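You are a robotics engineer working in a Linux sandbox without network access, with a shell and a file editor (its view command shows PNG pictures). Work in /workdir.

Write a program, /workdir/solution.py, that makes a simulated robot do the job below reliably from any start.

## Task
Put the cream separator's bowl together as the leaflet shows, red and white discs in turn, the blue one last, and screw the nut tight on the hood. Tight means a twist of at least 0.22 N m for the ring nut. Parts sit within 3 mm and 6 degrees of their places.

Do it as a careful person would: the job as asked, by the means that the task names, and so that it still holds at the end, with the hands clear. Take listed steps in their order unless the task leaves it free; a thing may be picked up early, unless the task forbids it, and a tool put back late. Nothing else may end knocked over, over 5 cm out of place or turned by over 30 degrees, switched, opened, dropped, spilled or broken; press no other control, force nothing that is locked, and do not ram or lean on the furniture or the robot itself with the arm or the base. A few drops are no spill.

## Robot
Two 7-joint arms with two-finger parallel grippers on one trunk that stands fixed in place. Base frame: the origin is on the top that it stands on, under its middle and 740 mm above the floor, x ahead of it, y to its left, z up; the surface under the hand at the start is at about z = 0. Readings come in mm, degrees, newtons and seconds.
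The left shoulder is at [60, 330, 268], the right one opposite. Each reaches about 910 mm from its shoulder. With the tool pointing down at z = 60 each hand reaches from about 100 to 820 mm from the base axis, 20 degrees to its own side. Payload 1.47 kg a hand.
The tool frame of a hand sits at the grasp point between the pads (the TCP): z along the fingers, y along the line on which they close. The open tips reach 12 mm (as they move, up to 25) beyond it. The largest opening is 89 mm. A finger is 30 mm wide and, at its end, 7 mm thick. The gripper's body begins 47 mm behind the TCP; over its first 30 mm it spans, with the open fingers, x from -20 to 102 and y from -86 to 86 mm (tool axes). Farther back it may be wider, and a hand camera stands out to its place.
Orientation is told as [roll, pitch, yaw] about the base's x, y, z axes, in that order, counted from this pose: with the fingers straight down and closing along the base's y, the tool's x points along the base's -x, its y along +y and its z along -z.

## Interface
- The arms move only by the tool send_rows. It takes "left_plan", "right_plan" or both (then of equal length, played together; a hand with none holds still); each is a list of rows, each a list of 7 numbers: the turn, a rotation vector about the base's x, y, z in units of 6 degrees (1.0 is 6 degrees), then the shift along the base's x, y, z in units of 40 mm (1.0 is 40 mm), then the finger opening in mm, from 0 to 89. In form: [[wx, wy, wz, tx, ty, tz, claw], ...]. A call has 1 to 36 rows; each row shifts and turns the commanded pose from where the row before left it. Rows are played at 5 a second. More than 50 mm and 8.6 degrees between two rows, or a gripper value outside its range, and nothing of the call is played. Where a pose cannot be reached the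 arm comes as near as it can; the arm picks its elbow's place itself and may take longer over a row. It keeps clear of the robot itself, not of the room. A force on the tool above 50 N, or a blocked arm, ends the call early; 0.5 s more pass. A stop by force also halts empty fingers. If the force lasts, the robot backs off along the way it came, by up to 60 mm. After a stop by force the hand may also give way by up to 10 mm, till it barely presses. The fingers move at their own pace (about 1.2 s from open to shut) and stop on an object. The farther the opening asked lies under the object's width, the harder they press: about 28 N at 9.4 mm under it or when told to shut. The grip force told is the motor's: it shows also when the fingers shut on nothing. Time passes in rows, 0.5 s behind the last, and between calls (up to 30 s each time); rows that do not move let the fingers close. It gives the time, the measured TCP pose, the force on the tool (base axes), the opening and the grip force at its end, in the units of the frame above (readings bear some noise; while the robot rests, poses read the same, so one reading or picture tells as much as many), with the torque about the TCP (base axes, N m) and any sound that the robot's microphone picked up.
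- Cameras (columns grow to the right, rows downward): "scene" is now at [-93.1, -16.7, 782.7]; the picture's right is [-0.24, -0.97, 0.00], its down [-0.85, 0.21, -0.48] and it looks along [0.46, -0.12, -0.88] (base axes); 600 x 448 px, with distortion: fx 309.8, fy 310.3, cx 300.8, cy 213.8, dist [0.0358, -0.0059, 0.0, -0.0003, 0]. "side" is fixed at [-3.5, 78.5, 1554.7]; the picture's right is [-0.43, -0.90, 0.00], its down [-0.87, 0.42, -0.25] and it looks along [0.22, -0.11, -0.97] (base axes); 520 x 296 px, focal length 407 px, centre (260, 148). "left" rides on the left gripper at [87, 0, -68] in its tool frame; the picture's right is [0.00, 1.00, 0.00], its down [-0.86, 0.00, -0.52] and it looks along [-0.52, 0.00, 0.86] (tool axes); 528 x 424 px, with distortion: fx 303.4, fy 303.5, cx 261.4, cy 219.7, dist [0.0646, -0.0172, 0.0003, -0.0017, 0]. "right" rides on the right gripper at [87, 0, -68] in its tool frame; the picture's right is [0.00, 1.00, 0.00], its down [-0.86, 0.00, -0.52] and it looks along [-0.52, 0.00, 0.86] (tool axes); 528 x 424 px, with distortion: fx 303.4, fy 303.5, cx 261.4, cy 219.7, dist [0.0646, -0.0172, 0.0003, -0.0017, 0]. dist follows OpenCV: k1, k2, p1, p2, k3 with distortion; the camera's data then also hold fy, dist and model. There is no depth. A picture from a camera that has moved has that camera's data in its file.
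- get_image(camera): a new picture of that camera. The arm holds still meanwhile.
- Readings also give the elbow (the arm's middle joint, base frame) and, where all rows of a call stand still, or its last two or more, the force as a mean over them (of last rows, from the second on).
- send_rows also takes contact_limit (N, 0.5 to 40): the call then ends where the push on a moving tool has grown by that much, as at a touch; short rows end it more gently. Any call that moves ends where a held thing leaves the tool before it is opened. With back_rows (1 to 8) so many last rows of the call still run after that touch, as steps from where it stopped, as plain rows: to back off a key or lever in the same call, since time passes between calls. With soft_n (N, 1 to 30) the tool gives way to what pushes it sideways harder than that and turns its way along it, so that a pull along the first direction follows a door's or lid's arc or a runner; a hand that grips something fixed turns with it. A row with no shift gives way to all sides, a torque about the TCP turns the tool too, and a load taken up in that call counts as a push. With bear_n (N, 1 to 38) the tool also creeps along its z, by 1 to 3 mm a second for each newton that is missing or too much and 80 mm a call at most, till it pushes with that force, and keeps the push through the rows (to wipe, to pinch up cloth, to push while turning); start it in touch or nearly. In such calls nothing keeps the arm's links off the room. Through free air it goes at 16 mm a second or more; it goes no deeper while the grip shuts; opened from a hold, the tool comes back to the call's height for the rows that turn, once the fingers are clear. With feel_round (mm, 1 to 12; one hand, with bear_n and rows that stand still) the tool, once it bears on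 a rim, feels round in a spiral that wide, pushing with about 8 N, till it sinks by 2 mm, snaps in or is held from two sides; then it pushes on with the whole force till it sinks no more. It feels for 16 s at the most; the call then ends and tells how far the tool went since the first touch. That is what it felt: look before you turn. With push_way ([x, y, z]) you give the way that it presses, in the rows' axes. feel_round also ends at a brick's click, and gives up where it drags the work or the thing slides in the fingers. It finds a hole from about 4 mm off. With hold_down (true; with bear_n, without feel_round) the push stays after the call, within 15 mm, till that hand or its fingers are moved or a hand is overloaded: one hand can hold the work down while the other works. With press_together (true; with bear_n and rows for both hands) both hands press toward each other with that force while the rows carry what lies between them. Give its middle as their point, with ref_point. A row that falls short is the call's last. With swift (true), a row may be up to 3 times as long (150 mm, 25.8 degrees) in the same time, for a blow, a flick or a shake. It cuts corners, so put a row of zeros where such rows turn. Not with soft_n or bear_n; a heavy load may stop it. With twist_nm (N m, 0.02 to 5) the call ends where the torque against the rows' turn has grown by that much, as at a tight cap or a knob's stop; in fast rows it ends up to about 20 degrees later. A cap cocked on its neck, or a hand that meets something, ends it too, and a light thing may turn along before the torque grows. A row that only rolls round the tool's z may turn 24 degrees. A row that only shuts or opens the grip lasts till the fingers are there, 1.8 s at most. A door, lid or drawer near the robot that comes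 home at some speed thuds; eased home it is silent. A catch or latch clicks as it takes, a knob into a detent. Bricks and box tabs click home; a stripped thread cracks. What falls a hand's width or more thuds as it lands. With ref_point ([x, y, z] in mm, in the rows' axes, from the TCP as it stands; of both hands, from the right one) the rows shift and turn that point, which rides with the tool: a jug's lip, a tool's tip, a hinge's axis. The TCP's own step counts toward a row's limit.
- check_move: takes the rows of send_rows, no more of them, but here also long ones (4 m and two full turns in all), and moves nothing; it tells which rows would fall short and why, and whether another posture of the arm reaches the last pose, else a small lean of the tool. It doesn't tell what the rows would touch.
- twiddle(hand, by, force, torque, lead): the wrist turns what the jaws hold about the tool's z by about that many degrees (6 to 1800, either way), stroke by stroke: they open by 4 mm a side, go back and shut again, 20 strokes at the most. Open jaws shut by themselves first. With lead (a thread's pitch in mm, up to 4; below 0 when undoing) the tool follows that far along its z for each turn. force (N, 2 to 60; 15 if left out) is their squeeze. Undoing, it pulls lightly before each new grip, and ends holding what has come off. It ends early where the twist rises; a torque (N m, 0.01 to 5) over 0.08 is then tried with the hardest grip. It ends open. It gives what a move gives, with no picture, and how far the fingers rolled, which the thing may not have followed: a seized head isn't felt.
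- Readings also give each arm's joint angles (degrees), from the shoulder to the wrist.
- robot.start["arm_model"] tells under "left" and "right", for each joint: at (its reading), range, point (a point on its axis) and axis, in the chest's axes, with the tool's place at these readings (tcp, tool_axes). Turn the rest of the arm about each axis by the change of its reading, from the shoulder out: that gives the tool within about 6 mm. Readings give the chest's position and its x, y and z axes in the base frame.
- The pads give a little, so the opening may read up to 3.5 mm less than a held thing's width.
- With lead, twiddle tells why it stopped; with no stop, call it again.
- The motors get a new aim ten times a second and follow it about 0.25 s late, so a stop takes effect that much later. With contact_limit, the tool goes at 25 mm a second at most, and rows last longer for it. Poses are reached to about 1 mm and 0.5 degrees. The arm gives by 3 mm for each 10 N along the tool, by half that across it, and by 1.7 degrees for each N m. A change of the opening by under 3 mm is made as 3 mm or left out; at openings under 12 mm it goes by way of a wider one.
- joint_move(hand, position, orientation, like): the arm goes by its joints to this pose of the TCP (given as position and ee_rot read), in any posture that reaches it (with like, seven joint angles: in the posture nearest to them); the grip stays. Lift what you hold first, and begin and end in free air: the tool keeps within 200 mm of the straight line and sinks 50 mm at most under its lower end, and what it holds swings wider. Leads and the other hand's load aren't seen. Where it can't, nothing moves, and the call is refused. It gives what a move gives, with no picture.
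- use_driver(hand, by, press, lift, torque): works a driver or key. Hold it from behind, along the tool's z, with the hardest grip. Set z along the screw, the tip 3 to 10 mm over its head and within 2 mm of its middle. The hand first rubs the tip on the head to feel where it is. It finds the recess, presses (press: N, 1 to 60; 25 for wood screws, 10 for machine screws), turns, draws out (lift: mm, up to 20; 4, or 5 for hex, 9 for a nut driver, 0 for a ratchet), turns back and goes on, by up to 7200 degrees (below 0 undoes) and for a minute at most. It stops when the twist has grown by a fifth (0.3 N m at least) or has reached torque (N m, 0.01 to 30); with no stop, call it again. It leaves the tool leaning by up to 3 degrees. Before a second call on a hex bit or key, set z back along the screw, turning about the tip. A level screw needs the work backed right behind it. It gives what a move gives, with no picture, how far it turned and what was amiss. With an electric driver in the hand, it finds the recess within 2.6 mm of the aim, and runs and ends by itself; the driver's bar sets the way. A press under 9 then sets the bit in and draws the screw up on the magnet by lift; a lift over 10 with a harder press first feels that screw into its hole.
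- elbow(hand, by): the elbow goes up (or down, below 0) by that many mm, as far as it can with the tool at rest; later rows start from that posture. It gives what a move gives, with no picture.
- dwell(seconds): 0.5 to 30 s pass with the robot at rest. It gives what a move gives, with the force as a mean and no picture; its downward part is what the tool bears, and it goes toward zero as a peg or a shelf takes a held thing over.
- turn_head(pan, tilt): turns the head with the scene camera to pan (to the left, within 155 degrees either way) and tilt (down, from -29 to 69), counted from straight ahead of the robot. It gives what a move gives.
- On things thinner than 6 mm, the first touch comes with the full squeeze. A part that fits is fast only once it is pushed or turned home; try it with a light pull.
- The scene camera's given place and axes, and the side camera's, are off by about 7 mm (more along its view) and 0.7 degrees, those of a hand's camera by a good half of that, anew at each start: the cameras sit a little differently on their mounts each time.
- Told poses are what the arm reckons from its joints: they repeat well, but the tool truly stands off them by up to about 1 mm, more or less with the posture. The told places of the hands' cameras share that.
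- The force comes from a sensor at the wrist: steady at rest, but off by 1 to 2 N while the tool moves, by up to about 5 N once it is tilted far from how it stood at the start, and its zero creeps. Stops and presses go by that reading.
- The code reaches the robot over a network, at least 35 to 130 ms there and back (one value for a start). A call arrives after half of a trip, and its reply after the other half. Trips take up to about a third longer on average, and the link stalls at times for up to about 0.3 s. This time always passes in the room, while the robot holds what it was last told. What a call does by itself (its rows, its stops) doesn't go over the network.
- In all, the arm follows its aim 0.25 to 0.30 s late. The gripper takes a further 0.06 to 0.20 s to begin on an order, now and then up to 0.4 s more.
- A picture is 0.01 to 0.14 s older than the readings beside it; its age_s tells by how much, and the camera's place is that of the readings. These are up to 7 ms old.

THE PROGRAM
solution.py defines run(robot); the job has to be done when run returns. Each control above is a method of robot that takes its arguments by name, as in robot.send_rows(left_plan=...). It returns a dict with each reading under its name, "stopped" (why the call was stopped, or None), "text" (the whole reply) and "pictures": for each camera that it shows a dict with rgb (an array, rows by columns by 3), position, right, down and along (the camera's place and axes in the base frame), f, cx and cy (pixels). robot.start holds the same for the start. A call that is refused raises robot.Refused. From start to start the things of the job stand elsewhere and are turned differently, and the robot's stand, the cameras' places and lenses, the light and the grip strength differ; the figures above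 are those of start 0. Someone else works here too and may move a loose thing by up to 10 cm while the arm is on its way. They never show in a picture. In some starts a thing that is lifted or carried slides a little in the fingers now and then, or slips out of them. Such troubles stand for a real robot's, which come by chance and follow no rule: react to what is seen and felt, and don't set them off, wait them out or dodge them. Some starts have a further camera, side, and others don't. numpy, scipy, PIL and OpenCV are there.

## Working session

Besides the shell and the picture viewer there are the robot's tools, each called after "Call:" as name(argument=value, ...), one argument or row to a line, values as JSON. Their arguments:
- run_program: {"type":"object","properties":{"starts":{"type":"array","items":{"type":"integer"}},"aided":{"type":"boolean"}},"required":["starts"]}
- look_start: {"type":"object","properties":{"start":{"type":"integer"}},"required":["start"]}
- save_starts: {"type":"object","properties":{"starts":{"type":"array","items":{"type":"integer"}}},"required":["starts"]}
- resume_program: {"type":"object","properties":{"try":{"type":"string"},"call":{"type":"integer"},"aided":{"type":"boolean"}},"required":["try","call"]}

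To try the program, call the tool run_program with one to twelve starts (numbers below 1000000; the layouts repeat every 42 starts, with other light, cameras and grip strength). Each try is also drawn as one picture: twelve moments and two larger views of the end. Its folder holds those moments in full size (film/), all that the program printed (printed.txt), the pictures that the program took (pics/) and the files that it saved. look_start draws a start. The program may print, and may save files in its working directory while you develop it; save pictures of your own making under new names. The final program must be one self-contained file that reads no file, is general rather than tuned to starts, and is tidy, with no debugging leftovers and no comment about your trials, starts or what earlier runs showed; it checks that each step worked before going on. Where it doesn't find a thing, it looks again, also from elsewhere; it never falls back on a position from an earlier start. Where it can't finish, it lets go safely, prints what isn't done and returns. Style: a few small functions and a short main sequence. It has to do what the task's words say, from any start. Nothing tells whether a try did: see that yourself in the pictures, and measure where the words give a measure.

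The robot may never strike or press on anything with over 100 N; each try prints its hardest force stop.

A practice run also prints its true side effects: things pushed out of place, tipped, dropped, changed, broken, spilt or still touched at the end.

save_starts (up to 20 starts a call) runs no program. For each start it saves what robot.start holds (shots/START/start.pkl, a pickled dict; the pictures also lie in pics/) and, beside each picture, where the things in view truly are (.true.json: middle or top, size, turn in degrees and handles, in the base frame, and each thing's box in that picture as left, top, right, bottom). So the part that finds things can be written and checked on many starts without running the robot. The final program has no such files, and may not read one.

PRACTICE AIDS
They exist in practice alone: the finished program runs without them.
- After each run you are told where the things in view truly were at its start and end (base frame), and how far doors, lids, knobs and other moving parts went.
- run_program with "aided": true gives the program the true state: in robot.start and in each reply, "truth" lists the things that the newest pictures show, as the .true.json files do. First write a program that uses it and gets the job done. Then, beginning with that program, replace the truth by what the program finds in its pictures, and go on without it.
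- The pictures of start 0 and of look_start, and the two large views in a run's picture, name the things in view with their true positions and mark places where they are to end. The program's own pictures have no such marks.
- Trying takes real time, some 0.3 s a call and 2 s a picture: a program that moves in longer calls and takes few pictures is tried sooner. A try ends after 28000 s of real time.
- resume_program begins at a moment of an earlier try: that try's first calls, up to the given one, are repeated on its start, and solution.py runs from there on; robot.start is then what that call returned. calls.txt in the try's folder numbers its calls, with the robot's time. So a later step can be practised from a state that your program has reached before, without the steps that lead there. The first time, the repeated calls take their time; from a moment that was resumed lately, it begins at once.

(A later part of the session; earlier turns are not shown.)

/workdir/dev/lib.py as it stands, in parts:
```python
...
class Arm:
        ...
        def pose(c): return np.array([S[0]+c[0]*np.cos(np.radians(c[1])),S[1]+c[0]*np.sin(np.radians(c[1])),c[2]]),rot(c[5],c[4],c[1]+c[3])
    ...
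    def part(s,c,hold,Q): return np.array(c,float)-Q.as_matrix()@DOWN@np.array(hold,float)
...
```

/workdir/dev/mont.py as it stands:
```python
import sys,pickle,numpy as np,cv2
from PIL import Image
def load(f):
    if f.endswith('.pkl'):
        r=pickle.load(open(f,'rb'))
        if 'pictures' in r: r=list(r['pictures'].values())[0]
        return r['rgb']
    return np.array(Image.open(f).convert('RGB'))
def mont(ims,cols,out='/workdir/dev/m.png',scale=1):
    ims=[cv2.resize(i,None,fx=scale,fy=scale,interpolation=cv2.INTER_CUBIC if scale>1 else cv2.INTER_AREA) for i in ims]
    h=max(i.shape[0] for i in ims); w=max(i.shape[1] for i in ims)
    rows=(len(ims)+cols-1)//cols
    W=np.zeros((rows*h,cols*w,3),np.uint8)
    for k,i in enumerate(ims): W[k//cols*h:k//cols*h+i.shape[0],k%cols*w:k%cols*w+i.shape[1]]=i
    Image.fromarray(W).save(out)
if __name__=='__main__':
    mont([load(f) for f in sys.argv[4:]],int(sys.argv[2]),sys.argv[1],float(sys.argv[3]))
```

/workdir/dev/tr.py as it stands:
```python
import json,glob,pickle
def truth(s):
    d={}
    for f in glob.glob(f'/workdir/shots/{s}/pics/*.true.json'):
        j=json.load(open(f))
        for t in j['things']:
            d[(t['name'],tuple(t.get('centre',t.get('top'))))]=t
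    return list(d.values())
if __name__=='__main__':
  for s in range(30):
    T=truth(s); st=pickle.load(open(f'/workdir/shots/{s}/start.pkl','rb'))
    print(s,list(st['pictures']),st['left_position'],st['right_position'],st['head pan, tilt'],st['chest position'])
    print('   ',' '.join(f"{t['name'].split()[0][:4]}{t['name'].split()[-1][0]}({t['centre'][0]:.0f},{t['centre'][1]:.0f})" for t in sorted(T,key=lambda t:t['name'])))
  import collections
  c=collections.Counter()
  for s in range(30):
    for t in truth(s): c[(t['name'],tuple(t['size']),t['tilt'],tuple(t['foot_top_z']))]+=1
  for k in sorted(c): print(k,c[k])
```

View /workdir/dev/m.png

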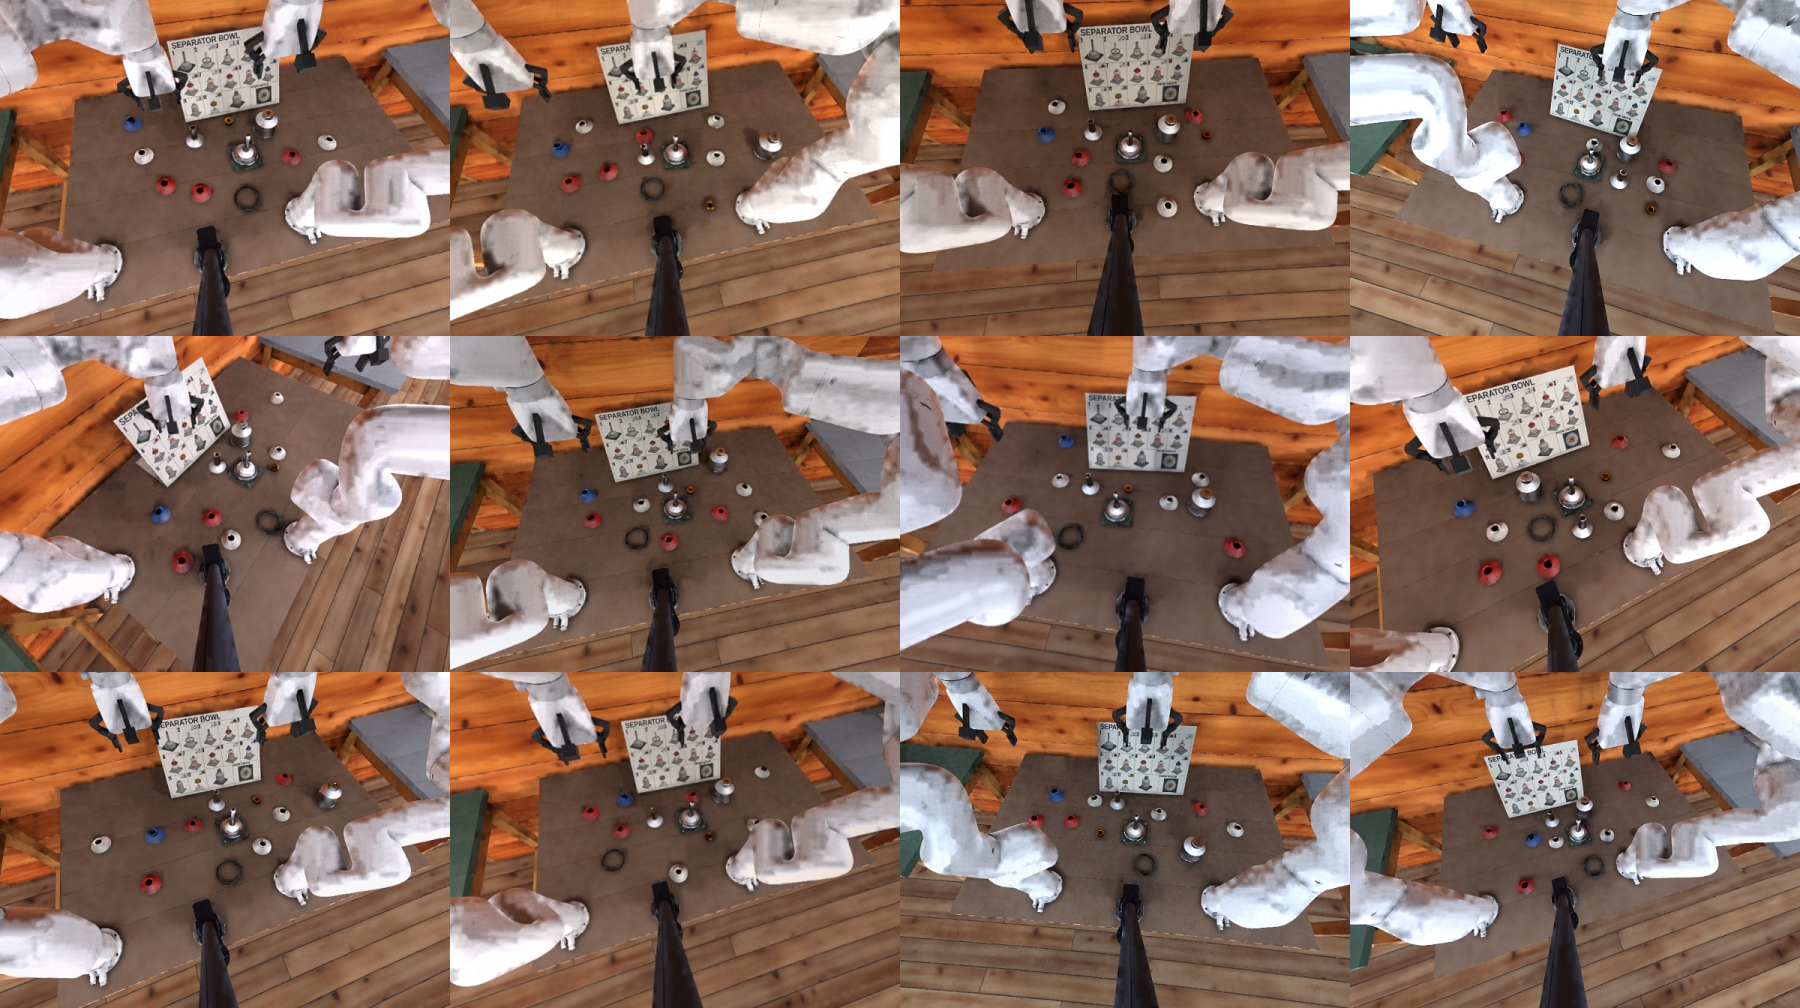

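```bash
mkdir -p /workdir/dev/src; cd /workdir/dev; cat > src/a_head.py <<'EOF'
"""Puts the cream separator's bowl together: ring, carrier, discs, hood, nut.

All parts are solids of revolution. They are found by colour, measured by fitting their
outlines to the edges in a picture, and threaded over the spindle by touch.
Lengths are in mm, angles in degrees.
"""
from collections import namedtuple

import cv2
import numpy as np
from scipy.spatial.transform import Rotation

# profile: (radius, height) from the foot up; grip: height of the finger tips on the part.
Kind = namedtuple("Kind", "name colour profile grip width")
Part = namedtuple("Part", "kind place evidence")

CONE = ((36.6, 1.3), (16, 21.5))
RING = Kind("sealing ring", "black", ((46.4, 0), (46.4, 8), (39.3, 8), (39.3, 0)), 0.8, 7)
CARRIER = Kind("disc carrier", "white", ((36.6, 1.3), (15.1, 20.8), (15.1, 26.5), (11.9, 26.5),
                                         (11.9, 84), (8.2, 84)), 65.5, 23)
RED = Kind("red disc", "red", CONE + ((16, 26), (12.1, 26)), 21.7, 32)
WHITE = RED._replace(name="white disc", colour="white")
BLUE = Kind("blue disc", "blue", CONE + ((16, 35), (12.1, 35)), 24, 32)
HOOD = Kind("hood", "white", ((43, 0), (42.8, 66.7), (20.5, 86.9), (20.5, 104), (8.5, 104)), 90, 43)
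NUT = Kind("ring nut", "brass", ((17.7, 0), (17.7, 16), (8.2, 16)), 2.5, 36)
BASE = Kind("bowl base", "white", ((48.3, 6), (48.3, 19), (38.7, 19), (38.7, 30.5), (29.8, 30.5),
                                   (29.8, 35), (13.4, 52.6), (8, 52.6), (8, 139), (6, 143.6),
                                   (4.8, 143.6)), None, None)
KINDS = (BASE, RING, CARRIER, RED, WHITE, BLUE, HOOD, NUT)
UP = np.array([0.0, 0.0, 1.0])


def heading(angle):
    """Level unit vectors at these angles from the x axis."""
    a = np.radians(angle)
    return np.stack([np.cos(a), np.sin(a), np.zeros_like(a)], -1)


def turn(rotvec):
    return Rotation.from_rotvec(rotvec, degrees=True).as_matrix()


def length(v):
    return np.linalg.norm(v, axis=-1)


def unit(v):
    return v / np.maximum(length(v), 1e-9)[..., None]


def grid(*axes):
    """All combinations of the given values, one to a row."""
    return np.stack(np.meshgrid(*axes, indexing="ij"), -1).reshape(-1, len(axes)).astype(float)


EOF
cat > src/b_see.py <<'EOF'
# ---------------------------------------------------------------- seeing

def colour_masks(rgb):
    """Sorts the pixels by their colour against the table's, which takes out light and cast."""
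    r, g, b = np.log(cv2.GaussianBlur(rgb, (0, 0), 0.8) + 8).transpose(2, 0, 1)
    tone = np.stack([(r + g + b) / 3, r - g, g - b])
    brown = (abs(tone[0] - 4.4) < 0.6) & (abs(tone[1] - 0.24) < 0.13) & (abs(tone[2] - 0.17) < 0.13)
    light, red, yellow = tone - np.median(tone[:, brown | ~brown.any()], axis=1)[:, None, None]
    return {"table": (abs(red) < 0.1) & (abs(yellow) < 0.1) & (light < 0.35),
            "wall": (red > 0.2) & (yellow > 0.35),
            "white": (light > 0.25) & (red < 0.05) & (abs(yellow + 0.1) < 0.2),
            "black": (light < -0.25) & (red + yellow < -0.15) & (red > -0.4),
            "red": (red > 0.2) & (yellow < 0.2),
            "blue": (red < -0.25) & (yellow < -0.3),
            "brass": (yellow > 0.25) & (yellow > red)}


class View:
    """A picture with its camera: the eye's place and the axes right, down, along as columns."""

    def __init__(self, pic, eye=None, axes=None):
        self.pic = pic
        self.eye = np.array(pic["position"]) if eye is None else eye
        self.axes = np.array([pic["right"], pic["down"], pic["along"]]).T if axes is None else axes
        rgb = np.float32(pic["rgb"])
        self.masks = colour_masks(rgb)
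        lab = cv2.cvtColor(rgb / 255, cv2.COLOR_RGB2Lab)
        self.lab = cv2.GaussianBlur(lab, (0, 0), 0.7) * np.float32([1, 2, 2])

    def project(self, points):
        pic = self.pic
        ray = (points - self.eye) @ self.axes
        flat = ray[..., :2] / np.maximum(ray[..., 2:], 1)
        k1, k2, p1, p2, k3 = pic.get("dist", np.zeros(5))
        r2 = np.minimum((flat ** 2).sum(-1, keepdims=True), 3)
        gain = 1 + r2 * (k1 + r2 * (k2 + r2 * k3)) + 2 * np.clip(flat, -2, 2) @ [[p2], [p1]]
        return (flat * gain + r2 * [p2, p1]) * [pic["f"], pic.get("fy", pic["f"])] + [pic["cx"], pic["cy"]]

    def shows(self, colour, points):
        """Whether the picture has that colour at each point; False outside of it."""
        mask = np.pad(self.masks[colour], 1)
        u, v = np.moveaxis(self.project(points) + 1.5, -1, 0).astype(int)
        return mask[v.clip(0, mask.shape[0] - 1), u.clip(0, mask.shape[1] - 1)]

    def edges(self, points, tangents, reach):
        """Seeks the edge across each outline point: its pixel, the normal, whether there is one."""
        start = self.project(points)
        normal = unit(self.project(points + 0.1 * tangents) - start) @ [[0, -1], [1, 0]]
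        steps = np.arange(-reach - 1, reach + 1.01, 0.25)
        line = np.float32(start[:, None] + steps[:, None] * normal[:, None])
        tones = cv2.remap(self.lab, line, None, cv2.INTER_CUBIC, borderValue=[np.nan] * 3)
        slope = np.nan_to_num(length(tones[:, 4:] - tones[:, :-4]))
        before, here, after, steps = slope[:, :-2], slope[:, 1:-1], slope[:, 2:], steps[3:-3]
        peaks = ((here >= before) & (here > after) & (here > 2.5)) * here * np.exp(-(steps / reach) ** 2)
        shift = steps + 0.125 * (before - after) / np.minimum(before - 2 * here + after, -1e-6)
        best = np.arange(len(start)), peaks.argmax(1)
        return start + shift[best][:, None] * normal, normal, peaks[best] > 0


def outline(kind, eye):
    """Points and tangents of the outline that a part shows to an eye, both in the part's frame."""
    profile = np.array(kind.profile, float)
    sides = np.diff(profile, axis=0)
    points, tangents = [], []
    for i, (r, z) in enumerate(profile):
        out = heading(np.arange(0, 360, 120 / r))
        rim = r * out + z * UP
        facing = sum(((eye - rim) * (dz * out - dr * UP)).sum(1) > 0 for dr, dz in sides[max(i - 1, 0):i + 1])
        points.append(rim[facing == 1])
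        tangents.append(np.cross(UP, out)[facing == 1])
    for (r, z), (dr, dz) in zip(profile, sides):
        grazing = (r + dr * (eye[2] - z) / dz) / (length(eye[:2]) + 1e-6) if dz > 0 else 1
        if abs(grazing) < 1:
            for out in heading(np.degrees(np.arctan2(eye[1], eye[0]) + np.arccos(grazing) * np.array([-1, 1]))):
                along = np.arange(1, np.hypot(dr, dz), 2)[:, None] * unit(dr * out + dz * UP)
                points.append(r * out + z * UP + along)
                tangents.append(unit(along))
    points, tangents = np.concatenate(points), np.concatenate(tangents)
    sight = points[:, None] + np.arange(3, 150, 3)[:, None] * unit(eye - points)[:, None]
    radii, heights = profile[:profile[:, 1].argmax() + 1].T
    off_axis = length(sight[..., :2])
    hidden = (off_axis > profile[-1, 0]) & (off_axis < np.interp(sight[..., 2], heights, radii, right=0) - 0.3)
    return points[~hidden.any(1)], tangents[~hidden.any(1)]


def fit(kind, views, pose, spread, reaches=(6, 4, 2, 2), usable=None):
    """Fits a part's outline to the views' edges.

    pose(x, view) gives the part's foot and axes for the unknowns x, which are expected within
    spread of zero. Returns x, the share of the outline that lies on an edge, and its length.
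    """
    x, prior = np.zeros(len(spread)), np.diag(4 / np.square(spread))

    def misses(x):
        poses = [pose(x, view) for view in views]
        return np.concatenate([((view.project(foot + points @ axes.T) - pixel) * normal).sum(1)[found]
                               for view, (foot, axes), (points, pixel, normal, found) in zip(views, poses, seen)])

    for reach in reaches:
        seen = []
        for view in views:
            foot, axes = pose(x, view)
            points, tangents = outline(kind, (view.eye - foot) @ axes)
            keep = usable(foot + points @ axes.T) if usable else slice(None)
            seen.append((points[keep], *view.edges(foot + points[keep] @ axes.T, tangents[keep] @ axes.T, reach)))
        for _ in range(3):
            miss = misses(x)
            slopes = np.array([misses(x + step) - miss for step in 0.01 * np.eye(len(x))]) / 0.01
            weighted = slopes / (1 + (3 * miss / reach) ** 2)
            x = x - np.linalg.solve(weighted @ slopes.T + prior, weighted @ miss + prior @ x)
    count = sum(len(points) for points, *_ in seen)
    return x, (abs(misses(x)) < 1).sum() / count, count


def colour_share(view, kind, feet):
    """How much of a part's near side has its colour, were it to stand at each of these places."""
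    radii, heights = np.array(kind.profile[:-1]).T
    run = np.r_[0, np.hypot(np.diff(radii), np.diff(heights)).cumsum()]
    at = np.linspace(0.1, 0.9, 6) * run[-1]
    skin = np.interp(at, run, radii)[:, None, None, None] * 0.93 * near_side(view, feet)
    skin = feet[:, None] + skin + np.interp(at, run, heights)[:, None, None, None] * UP
    return view.shows(kind.colour, skin).mean((0, 2))


def near_side(view, feet):
    toward = view.eye - feet
    return heading(np.degrees(np.arctan2(toward[:, 1], toward[:, 0]))[:, None] + np.arange(-90, 91, 30))


def find_wall(view):
    """The wall behind the table's far edge, as its normal and distance."""
    lines = grid(np.arange(-75, 76, 1.5), np.arange(350, 1200, 8))
    normal = heading(lines[:, :1])
    points = lines[:, 1, None, None] * normal + np.arange(-900, 900, 20)[:, None] * np.cross(UP, normal)
    votes = (view.shows("table", points - 20 * normal) & view.shows("wall", points + 20 * normal)).sum(1)
    angle, distance = lines[votes >= 0.95 * votes.max()].mean(0)
    return angle, distance, votes.max()
EOF
cat > t_wall.py <<'EOF'
exec(open('src/a_head.py').read()+open('src/b_see.py').read())
import pickle,time
from tr import truth
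for s in range(30):
    st=pickle.load(open(f'../shots/{s}/start.pkl','rb')); v=View(st['pictures']['scene']); t=time.time()
    a,d,n=find_wall(v); T=truth(s); L=[t for t in T if 'leaf' in t['name']]
    n_=heading(a); side=np.cross(UP,n_)
    P=np.array([t['centre'] for t in T if 'leaf' not in t['name']])
    print(s,round(a,1),round(d),n,'leaf',[(l['yaw']+90,round(d-np.dot(l['centre'],n_)),round(np.dot(l['centre'],side))) for l in L],'parts from wall',(d-P@n_).min().round(),(d-P@n_).max().round(),'side',(P@side).min().round(),(P@side).max().round(),round(time.time()-t,2))
EOF
python3 t_wall.py
```

```text
0 -1.5 770 19 leaf [(2.0, 117, -193)] parts from wall 191.0 623.0 side -531.0 228.0 0.24
1 0.0 794 35 leaf [(3.0, 151, -90)] parts from wall 238.0 695.0 side -466.0 361.0 0.16
2 0.0 746 38 leaf [(2.0, 168, -94)] parts from wall 245.0 702.0 side -363.0 289.0 0.16
3 0.0 730 37 leaf [(-6.0, 152, 78)] parts from wall 287.0 589.0 side -269.0 513.0 0.18
4 43.5 602 28 leaf [(41.0, 158, -362)] parts from wall 265.0 659.0 side -861.0 38.0 0.17
5 0.0 778 25 leaf [(5.0, 133, -46)] parts from wall 231.0 582.0 side -457.0 280.0 0.17
6 0.0 782 37 leaf [(5.0, 136, 56)] parts from wall 104.0 579.0 side -337.0 523.0 0.17
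7 0.5 777 14 leaf [] parts from wall 288.0 637.0 side -673.0 162.0 0.17
8 0.0 786 29 leaf [(-4.0, 137, -221)] parts from wall 284.0 623.0 side -642.0 304.0 0.16
9 0.0 798 36 leaf [(-3.0, 165, -221)] parts from wall 271.0 685.0 side -649.0 222.0 0.16
10 -1.5 790 37 leaf [(2.0, 135, 3)] parts from wall 295.0 606.0 side -444.0 466.0 0.16
11 0.0 718 22 leaf [(-1.0, 143, -40)] parts from wall 210.0 616.0 side -609.0 270.0 0.15
12 45.8 554 23 leaf [(40.0, 142, -376)] parts from wall 204.0 550.0 side -908.0 42.0 0.2
13 0.0 794 36 leaf [(-4.0, 171, 3)] parts from wall 334.0 640.0 side -390.0 576.0 0.17
14 45.0 598 22 leaf [(39.0, 177, -397)] parts from wall 365.0 644.0 side -837.0 106.0 0.16
15 -1.5 766 27 leaf [] parts from wall 238.0 584.0 side -592.0 87.0 0.16
16 0.0 782 33 leaf [(0.0, 156, -18)] parts from wall 235.0 665.0 side -496.0 351.0 0.16
17 0.0 798 19 leaf [(-3.0, 165, -196)] parts from wall 354.0 614.0 side -423.0 382.0 0.17
18 0.0 762 38 leaf [] parts from wall 191.0 632.0 side -278.0 501.0 0.17
19 -1.5 750 30 leaf [(-3.0, 155, -232)] parts from wall 242.0 587.0 side -602.0 309.0 0.17
20 -1.5 798 22 leaf [(1.0, 168, -173)] parts from wall 229.0 654.0 side -498.0 220.0 0.16
21 0.0 774 33 leaf [(3.0, 122, 139)] parts from wall 254.0 585.0 side -234.0 522.0 0.16
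22 0.0 782 17 leaf [(0.0, 158, -200)] parts from wall 184.0 531.0 side -647.0 238.0 0.17
23 44.5 561 29 leaf [] parts from wall 187.0 635.0 side -792.0 9.0 0.19
24 0.0 718 29 leaf [(10.0, 223, -91)] parts from wall 248.0 597.0 side -524.0 396.0 0.16
25 1.5 790 38 leaf [(7.0, 149, -24)] parts from wall 182.0 555.0 side -390.0 621.0 0.16
26 0.0 770 23 leaf [(-2.0, 116, -211)] parts from wall 266.0 590.0 side -628.0 225.0 0.16
27 0.0 742 26 leaf [(-1.0, 83, -180)] parts from wall 214.0 631.0 side -517.0 282.0 0.16
28 0.0 782 21 leaf [(-6.0, 166, -180)] parts from wall 185.0 616.0 side -557.0 345.0 0.15
29 -1.5 758 30 leaf [(-4.0, 122, 71)] parts from wall 281.0 595.0 side -447.0 465.0 0.16
```

```bash
cd /workdir/dev; ls src; cat >> src/b_see.py <<'EOF'


def find_leaflet(view, wall):
    """The leaflet that stands before the wall, as the middle of its foot and its heading."""
    border = np.r_[grid(np.linspace(-1, 1, 14), [-1, 1]), grid([-1, 1], np.linspace(-1, 1, 10))]
    tries = grid(wall[1] - np.arange(150, 380, 8), np.arange(-700, 700, 8), wall[0] + np.arange(-21, 22, 3))
    feet = tries[:, :1] * heading(wall[0]) + tries[:, 1:2] * heading(wall[0] + 90)
    rise, across = 0.49 * heading(tries[:, 2:]) + 0.872 * UP, heading(tries[:, 2:] + 90)

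    def white(margin):
        return view.shows("white", feet[:, None] + (210 + margin) * border[:, :1] * across
                          + (152 + (152 + margin) * border[:, 1:]) * rise)

    votes = (white(-8) & ~white(8)).mean(1)
    return feet[votes.argmax()], tries[votes.argmax(), 2], votes.max()


def likely_places(view, kind, places):
    """The few places where the picture has the part's colour, with table around its foot."""
    radius, height = kind.profile[0]
    places = places[view.shows(kind.colour, places + 0.9 * radius * near_side(view, places)[:, 3] + (height + 5) * UP)]
    around = places[:, None] + (radius + 8) * near_side(view, places)
    score = colour_share(view, kind, places) * view.shows("black" if kind is BASE else "table", around).mean(1)
    for _ in range(7):
        if not len(score) or score.max() < 0.15:
            break
        best = places[score.argmax()]
        score[length(places - best) < 25] = 0
        yield best


def measure(view, kind, place):
    """The part that stands near that place, or None if the picture doesn't bear it out."""
    shift, share, size = fit(kind, [view], lambda x, _: (place + [*x, 0], np.eye(3)), (10, 10))
    place = place + [*shift, 0]
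    return Part(kind, place, (share, size, colour_share(view, kind, place[None])[0]))
EOF
cat > t_det.py <<'EOF'
exec(open('src/a_head.py').read()+open('src/b_see.py').read())
import pickle,time,sys
from tr import truth
from mont import mont
NAME={'sealing ring':RING,'disc carrier':CARRIER,'ribbed disc':RED,'smooth disc':WHITE,'cream disc':BLUE,'bowl hood':HOOD,'ring nut':NUT}
COL=dict(table=(90,60,40),wall=(255,128,0),white=(255,255,255),black=(0,160,0),red=(255,0,0),blue=(0,0,255),brass=(255,255,0))
def maskim(v):
    im=np.zeros_like(v.pic['rgb'])
    for k,c in COL.items(): im[v.masks[k][:im.shape[0],:im.shape[1]]]=c
    return im
if __name__=='__main__':
  ims=[]
  for s in map(int,sys.argv[1:]):
    st=pickle.load(open(f'../shots/{s}/start.pkl','rb')); T=truth(s)
    for c in ('scene','right'):
        v=View(st['pictures'][c]); ims+=[v.pic['rgb'],maskim(v)]
        if c=='scene':
            w=find_wall(v); t=time.time(); f,a,q=find_leaflet(v,w); print(s,(f+96*heading(a)).round(),a,q,[(l['centre'],l['yaw']+90) for l in T if 'leaf' in l['name']],time.time()-t)
  mont(ims,4,scale=0.8)
EOF
python3 t_det.py 0 4 9
```

```text
a_head.py
b_see.py
0 [ 639. -208.    0.] 1.5 0.75 [([648.0, -210.0, 133.0], 2.0)] 0.9936506748199463
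4 [587.  38.   0.] 40.5 0.7916666666666666 [([571.0, 43.0, 133.0], 41.0)] 0.7898998260498047
9 [ 656. -217.    0.] -3.0 0.6666666666666666 [([633.0, -221.0, 133.0], -3.0)] 0.7869536876678467
```

View /workdir/dev/m.png

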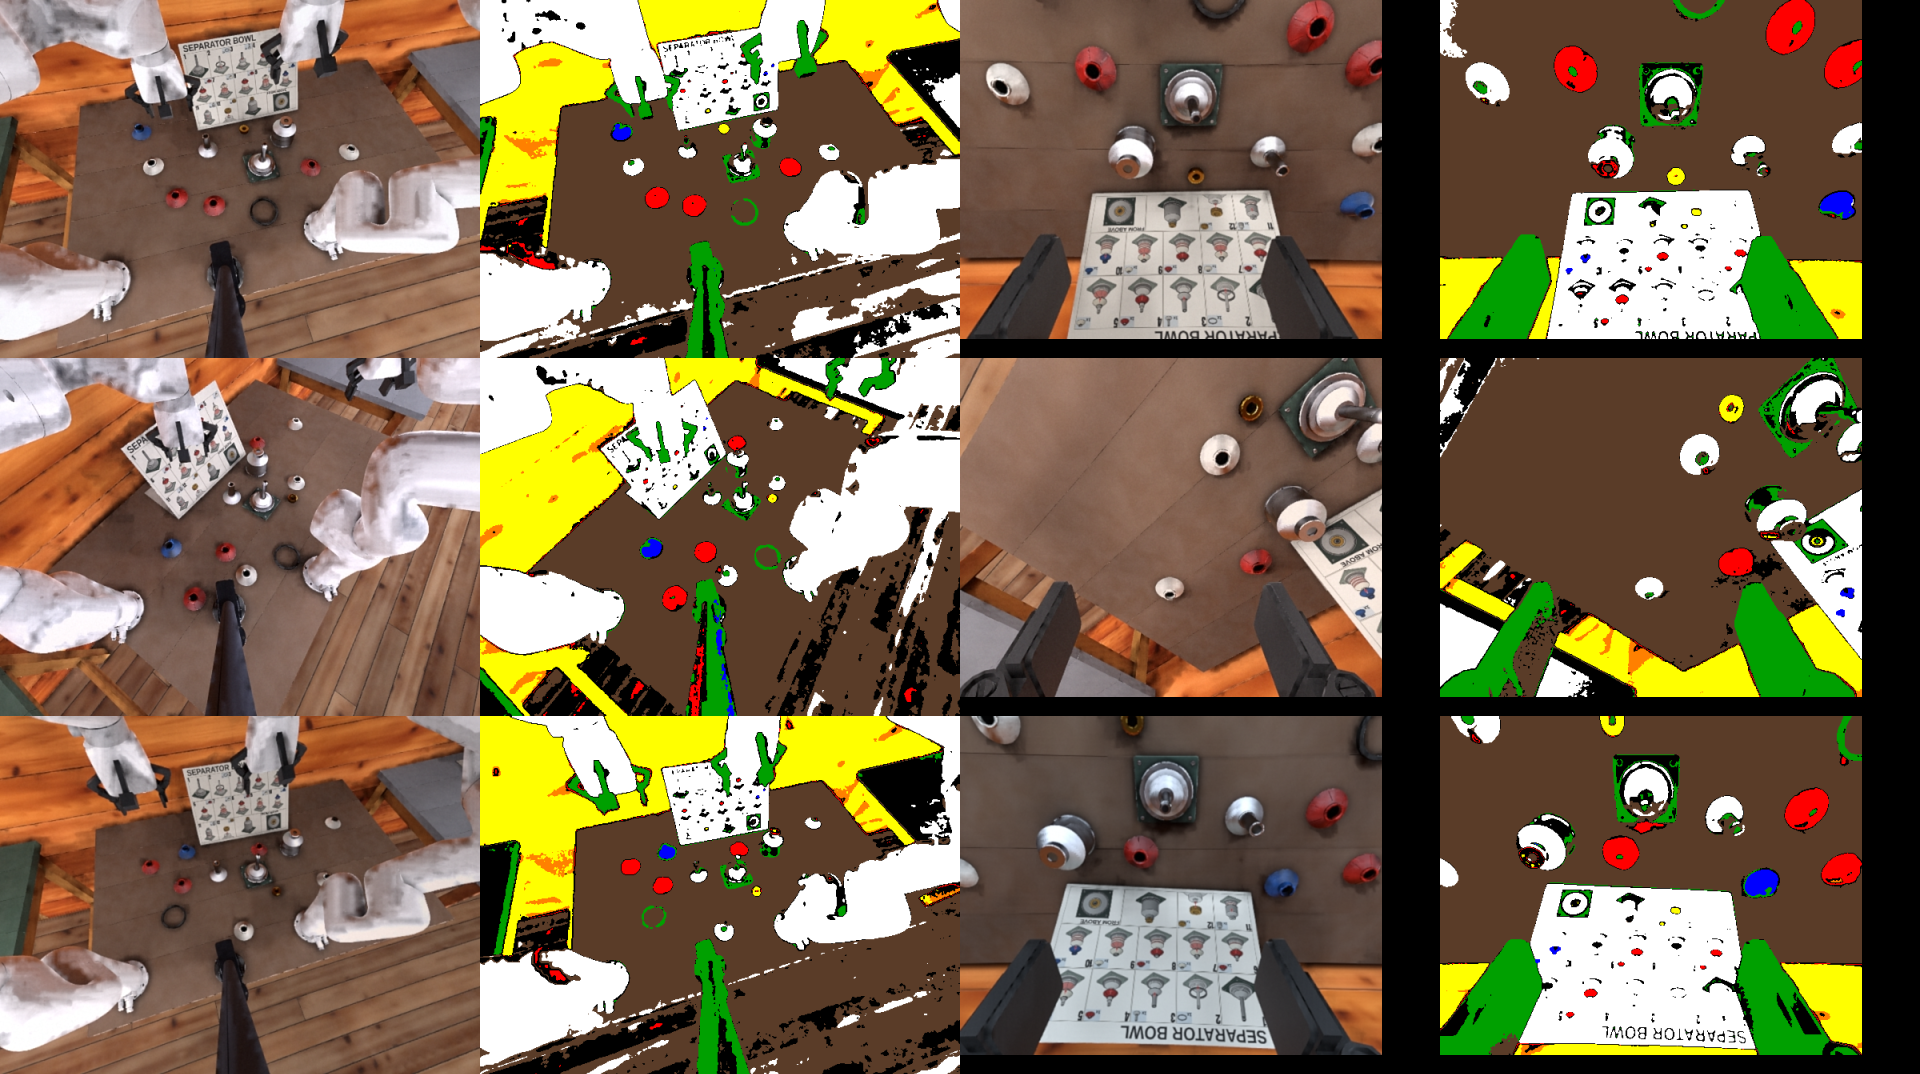

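```bash
cd /workdir/dev; python3 - <<'EOF'
s=open('src/b_see.py').read()
a=s.index('def colour_share'); b=s.index('def find_wall')
s=s[:a]+s[b:]
a=s.index('def likely_places')
s=s[:a]+'''def near_side(view, feet):
    """For each place, level directions that fan out over the half facing the camera."""
    toward = view.eye - feet
    return heading(np.degrees(np.arctan2(toward[:, 1:2], toward[:, :1])) + np.arange(-90, 91, 22.5))


def face(kind):
    """Points on the part's widest upward face, where its colour shows best."""
    profile = np.array(kind.profile)
    i = np.diff(profile[:, 0]).argmin()
    circles = profile[i] + [[0.3], [0.7]] * (profile[i + 1] - profile[i])
    return np.concatenate([r * heading(np.arange(0, 360, 22.5)) + z * UP for r, z in circles])


def likely_places(view, kind, places):
    """The few places where the picture has the part's colour, with its ground around its foot."""
    places = places[view.shows(kind.colour, places[:, None] + face(kind)[::5]).sum(1) > 1]
    around = places[:, None] + (kind.profile[0][0] + 7) * near_side(view, places)
    score = (view.shows(kind.colour, places[:, None] + face(kind)).mean(1)
             * view.shows("black" if kind is BASE else "table", around).mean(1))
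    for _ in range(8):
        if not len(score) or score.max() < 0.2:
            break
        close = length(places - places[score.argmax()]) < 25
        yield places[close & (score >= 0.9 * score.max())].mean(0)
        score[close] = 0


def measure(view, kind, place):
    """The part that stands near that place, or None if the picture doesn't bear it out."""
    shift, share, size = fit(kind, [view], lambda x, _: (place + [*x, 0], np.eye(3)), (10, 10))
    place = place + [*shift, 0]
    around = place + (kind.profile[0][0] + 7) * near_side(view, place[None])
    return Part(kind, place, (share, size, view.shows(kind.colour, place + face(kind)).mean(), view.shows("black" if kind is BASE else "table", around).mean()))
'''
open('src/b_see.py','w').write(s)
EOF
cat > t_det2.py <<'EOF'
from t_det import *
rows=[]
for s in range(30):
    st=pickle.load(open(f'../shots/{s}/start.pkl','rb')); T=[t for t in truth(s) if t['name'] in NAME]
    v=View(st['pictures']['scene']); w=find_wall(v); f,a,q=find_leaflet(v,w)
    P=grid(np.arange(-100,1000,5),np.arange(-850,850,5),[0]); d=w[1]-P@heading(w[0])
    P=P[(d>30)&(d<800)&~(((P-f)@heading(a)>-10)&(abs((P-f)@heading(a+90))<220))]
    for c in ('scene','right','left'):
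        v=View(st['pictures'][c]); t0=time.time()
        for k in KINDS:
            for p in likely_places(v,k,P):
                m=measure(v,k,p)
                dd=[np.hypot(*(m.place[:2]-t['centre'][:2])) for t in T]; i=int(np.argmin(dd))
                rows.append((s,c,k.name,m.place,m.evidence,NAME[T[i]['name']].name,dd[i],length(m.place-p)))
    print(s,round(q,2),round(time.time()-t0,2),end='; ',flush=True)
pickle.dump(rows,open('det.pkl','wb'))
EOF
python3 t_det2.py; cat > t_det3.py <<'EOF'
import pickle,numpy as np
np.set_printoptions(precision=2,suppress=True,linewidth=200)
R=pickle.load(open('det.pkl','rb'))
for k in sorted({r[2] for r in R}):
  for cam in (('scene',),('left','right')):
    g=np.array([r[4] for r in R if r[2]==k and r[1] in cam and r[5]==k and r[6]<28]); b=np.array([r[4] for r in R if r[2]==k and r[1] in cam and not(r[5]==k and r[6]<28)])
    print(k,cam[0],len(g),len(b))
    if len(g): print('   good',*[np.percentile(g[:,i],[2,10,50,90]) for i in (0,2,3)])
    if len(b): print('   bad ',*[np.percentile(b[:,i],[10,50,90,98]) for i in (0,2,3)])
EOF
python3 t_det3.py
```

```text
0 0.75 0.72; 1 0.9 0.75; 2 0.79 0.77; 3 0.75 0.59; 4 0.79 0.72; 5 0.75 0.89; 6 0.75 0.77; 7 0.81 0.78; 8 0.81 0.63; 9 0.67 0.77; 10 0.77 0.78; 11 0.88 0.68; 12 0.98 0.62; 13 0.85 0.71; 14 0.77 0.63; 15 0.79 0.84; 16 0.71 0.86; 17 0.75 0.79; 18 0.81 0.62; 19 0.77 0.76; 20 0.83 0.83; 21 0.77 0.75; 22 0.75 0.78; 23 0.79 0.8; 24 0.79 0.77; 25 0.85 0.71; 26 0.88 0.72; 27 0.77 0.77; 28 0.92 0.88; 29 0.88 0.85; blue disc scene 109 114
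   good [0.28 0.34 0.49 0.92] [0.44 0.49 0.66 0.91] [0.02 0.22 0.78 1.  ]
   bad  [0.21 0.32 0.49 0.55] [0.06 0.38 0.56 0.59] [0.67 0.89 1.   1.  ]
blue disc left 100 154
   good [0.16 0.2  0.31 0.94] [0.28 0.38 0.53 0.91] [0.44 0.56 0.89 1.  ]
   bad  [0.12 0.23 0.33 0.38] [0.19 0.38 0.5  0.59] [0.67 0.89 1.   1.  ]
bowl base scene 0 220
   bad  [0.2  0.41 0.76 0.85] [0.53 0.8  1.   1.  ] [0.11 0.33 0.78 1.  ]
bowl base left 0 193
   bad  [0.19 0.29 0.83 0.91] [0.5  0.78 1.   1.  ] [0.11 0.33 0.56 0.57]
disc carrier scene 17 223
   good [0.59 0.67 0.83 0.91] [0.45 0.49 0.5  0.61] [0.63 0.84 1.   1.  ]
   bad  [0.23 0.45 0.61 0.74] [0.69 0.91 1.   1.  ] [0.44 0.67 1.   1.  ]
disc carrier left 51 425
   good [0.25 0.42 0.87 0.92] [0.44 0.53 0.66 0.78] [0.89 1.   1.   1.  ]
   bad  [0.14 0.27 0.56 0.7 ] [0.41 0.56 0.88 1.  ] [0.67 0.89 1.   1.  ]
hood scene 1 239
   good [0.85 0.85 0.85 0.85] [0.69 0.69 0.69 0.69] [1. 1. 1. 1.]
   bad  [0.2  0.31 0.42 0.49] [0.81 0.94 1.   1.  ] [0.78 1.   1.   1.  ]
hood left 26 454
   good [0.19 0.35 0.78 0.87] [0.56 0.61 0.73 0.88] [0.67 0.89 1.   1.  ]
   bad  [0.12 0.19 0.27 0.35] [0.53 0.78 0.97 1.  ] [0.67 0.89 1.   1.  ]
red disc scene 167 73
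   good [0.31 0.35 0.69 0.84] [0.48 0.56 0.84 1.  ] [0.56 0.67 0.89 1.  ]
   bad  [0.31 0.39 0.47 0.52] [0.5  0.56 0.72 0.78] [0.67 0.89 1.   1.  ]
red disc left 163 231
   good [0.19 0.25 0.39 0.89] [0.34 0.44 0.69 1.  ] [0.47 0.58 1.   1.  ]
   bad  [0.16 0.24 0.35 0.41] [0.25 0.41 0.53 0.59] [0.67 0.89 1.   1.  ]
ring nut scene 27 213
   good [0.58 0.65 0.91 0.96] [0.46 0.74 1.   1.  ] [0.95 1.   1.   1.  ]
   bad  [0.31 0.44 0.61 0.7 ] [0.59 1.   1.   1.  ] [0.33 0.56 0.78 1.  ]
ring nut left 65 301
   good [0.16 0.19 0.41 0.89] [0.25 0.28 0.56 1.  ] [0.67 0.67 1.   1.  ]
   bad  [0.19 0.33 0.47 0.54] [0.31 0.72 1.   1.  ] [0.44 0.78 1.   1.  ]
sealing ring scene 32 208
   good [0.56 0.91 0.95 1.  ] [0.39 0.66 0.81 0.94] [0.78 0.89 1.   1.  ]
   bad  [0.22 0.39 0.56 0.64] [0.22 0.44 0.75 0.93] [0.44 0.78 1.   1.  ]
sealing ring left 14 405
   good [0.45 0.48 0.67 0.89] [0.52 0.56 0.69 0.96] [0.36 0.48 0.67 0.86]
   bad  [0.09 0.15 0.24 0.31] [0.25 0.5  0.81 1.  ] [0.44 0.78 1.   1.  ]
white disc scene 85 155
   good [0.33 0.76 0.84 0.91] [0.55 0.62 0.78 0.91] [0.63 1.   1.   1.  ]
   bad  [0.15 0.36 0.59 0.86] [0.61 1.   1.   1.  ] [0.44 0.56 1.   1.  ]
white disc left 104 372
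   good [0.16 0.21 0.85 0.96] [0.41 0.5  0.8  0.91] [0.67 0.89 1.   1.  ]
   bad  [0.13 0.25 0.66 0.77] [0.41 0.53 0.75 0.97] [0.67 0.89 1.   1.  ]
```

```bash
cd /workdir/dev; python3 - <<'EOF'
s=open('src/b_see.py').read()
a=s.index('def near_side')
s=s[:a]+'''def face(kind, shares=(0.3, 0.7)):
    """Circles of points across the part's widest upward face, where its colour shows best."""
    profile = np.array(kind.profile)
    i = np.diff(profile[:, 0]).argmin()
    return np.concatenate([circle(*(profile[i] + share * (profile[i + 1] - profile[i]))) for share in shares])


def likely_places(view, kind, places):
    """The few places where the picture has a patch of the part's colour and size."""
    inside = face(kind)
    around = circle(kind.profile[0][0] + 7, face(kind, [0])[0, 2])
    places = places[view.shows(kind.colour, places[:, None] + inside[::5]).sum(1) > 1, None]
    score = view.shows(kind.colour, places + inside).mean(1) - 1.5 * view.shows(kind.colour, places + around).mean(1)
    for _ in range(10):
        if not len(score) or score.max() < 0.3:
            break
        apart = length(places - places[score.argmax()])[:, 0]
        yield places[(apart < 20) & (score >= 0.85 * score.max()), 0].mean(0)
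        score[apart < 40] = 0


def measure(view, kind, place):
    """The part that stands near that place, or None if the picture doesn't bear it out."""
    shift, share, size = fit(kind, [view], lambda x, _: (place + [*x, 0], np.eye(3)), (10, 10))
    place = place + [*shift, 0]
    return Part(kind, place, (share, size, view.shows(kind.colour, place + face(kind)).mean(), view.shows("table", place + circle(kind.profile[0][0] + 30, 0)).mean()))
'''
open('src/b_see.py','w').write(s)
s=open('src/a_head.py').read()
s=s.replace('''def turn(''','''def circle(radius, height):
    return radius * heading(np.arange(0, 360, 22.5)) + height * UP


def turn(''')
open('src/a_head.py','w').write(s)
EOF
python3 t_det2.py; python3 t_det3.py
```

```text
0 0.75 0.45; 1 0.9 0.42; 2 0.79 0.52; 3 0.75 0.28; 4 0.79 0.54; 5 0.75 0.58; 6 0.75 0.54; 7 0.81 0.62; 8 0.81 0.42; 9 0.67 0.46; 10 0.77 0.48; 11 0.88 0.54; 12 0.98 0.49; 13 0.85 0.47; 14 0.77 0.54; 15 0.79 0.47; 16 0.71 0.6; 17 0.75 0.49; 18 0.81 0.48; 19 0.77 0.45; 20 0.83 0.61; 21 0.77 0.38; 22 0.75 0.49; 23 0.79 0.68; 24 0.79 0.4; 25 0.85 0.44; 26 0.88 0.57; 27 0.77 0.51; 28 0.92 0.44; 29 0.88 0.44; blue disc scene 29 3
   good [0.77 0.83 0.89 0.94] [0.7  0.74 0.88 0.97] [0.88 0.99 1.   1.  ]
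   bad  [0.45 0.58 0.58 0.58] [0.23 0.28 0.31 0.31] [0.5 0.5 0.5 0.5]
blue disc left 38 0
   good [0.16 0.4  0.89 0.95] [0.24 0.43 0.88 0.95] [0.42 0.44 1.   1.  ]
bowl base scene 0 300
   bad  [0.22 0.35 0.57 0.7 ] [0.62 0.81 1.   1.  ] [0.31 0.75 1.   1.  ]
bowl base left 0 436
   bad  [0.12 0.23 0.37 0.55] [0.41 0.78 0.97 1.  ] [0.31 0.62 0.94 1.  ]
disc carrier scene 27 190
   good [0.62 0.75 0.84 0.91] [0.41 0.46 0.5  0.58] [0.81 0.81 0.94 1.  ]
   bad  [0.36 0.56 0.68 0.77] [0.56 0.75 0.94 1.  ] [0.25 0.75 1.   1.  ]
disc carrier left 48 221
   good [0.21 0.61 0.88 0.93] [0.49 0.55 0.66 0.78] [0.61 0.73 0.94 1.  ]
   bad  [0.12 0.42 0.63 0.73] [0.38 0.72 0.91 0.97] [0.31 0.62 1.   1.  ]
hood scene 28 252
   good [0.73 0.8  0.87 0.91] [0.47 0.5  0.62 0.72] [0.6  0.69 0.75 0.88]
   bad  [0.24 0.34 0.54 0.65] [0.31 0.47 0.91 1.  ] [0.38 0.62 0.88 0.94]
hood left 25 268
   good [0.32 0.52 0.81 0.87] [0.42 0.59 0.72 0.88] [0.53 0.62 0.81 0.88]
   bad  [0.11 0.2  0.43 0.65] [0.28 0.41 0.78 0.94] [0.38 0.69 0.94 1.  ]
red disc scene 85 22
   good [0.64 0.74 0.81 0.86] [0.67 0.94 1.   1.  ] [0.62 0.88 1.   1.  ]
   bad  [0.27 0.42 0.58 0.63] [0.19 0.34 0.44 0.51] [0.07 0.25 0.44 0.72]
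red disc left 87 5
   good [0.32 0.58 0.84 0.92] [0.39 0.62 0.91 1.  ] [0.44 0.56 0.88 1.  ]
   bad  [0.18 0.42 0.5  0.52] [0.23 0.31 0.41 0.43] [0.   0.12 0.72 0.74]
ring nut scene 28 242
   good [0.59 0.67 0.91 0.97] [0.39 0.64 0.98 1.  ] [0.85 0.92 1.   1.  ]
   bad  [0.22 0.39 0.59 0.67] [0.44 0.81 1.   1.  ] [0.   0.31 0.56 0.75]
ring nut left 36 96
   good [0.3  0.52 0.79 0.92] [0.44 0.67 1.   1.  ] [0.48 0.56 1.   1.  ]
   bad  [0.18 0.29 0.45 0.52] [0.36 0.75 1.   1.  ] [0.   0.44 0.56 0.69]
sealing ring scene 30 125
   good [0.79 0.92 0.96 0.99] [0.6  0.66 0.83 0.94] [0.73 0.87 1.   1.  ]
   bad  [0.28 0.43 0.6  0.67] [0.2  0.44 0.83 0.92] [0.38 0.69 1.   1.  ]
sealing ring left 23 19
   good [0.28 0.29 0.6  0.86] [0.31 0.31 0.62 0.93] [0.34 0.38 0.44 0.68]
   bad  [0.2  0.28 0.42 0.45] [0.19 0.28 0.44 0.57] [0.42 0.56 0.75 0.79]
white disc scene 79 138
   good [0.7  0.79 0.84 0.91] [0.53 0.62 0.78 0.91] [0.75 0.88 1.   1.  ]
   bad  [0.29 0.58 0.8  0.87] [0.47 0.67 0.88 1.  ] [0.19 0.62 0.94 1.  ]
white disc left 89 171
   good [0.29 0.4  0.89 0.97] [0.28 0.43 0.84 0.91] [0.44 0.5  0.94 1.  ]
   bad  [0.12 0.41 0.75 0.81] [0.41 0.69 0.81 0.92] [0.31 0.62 1.   1.  ]
```

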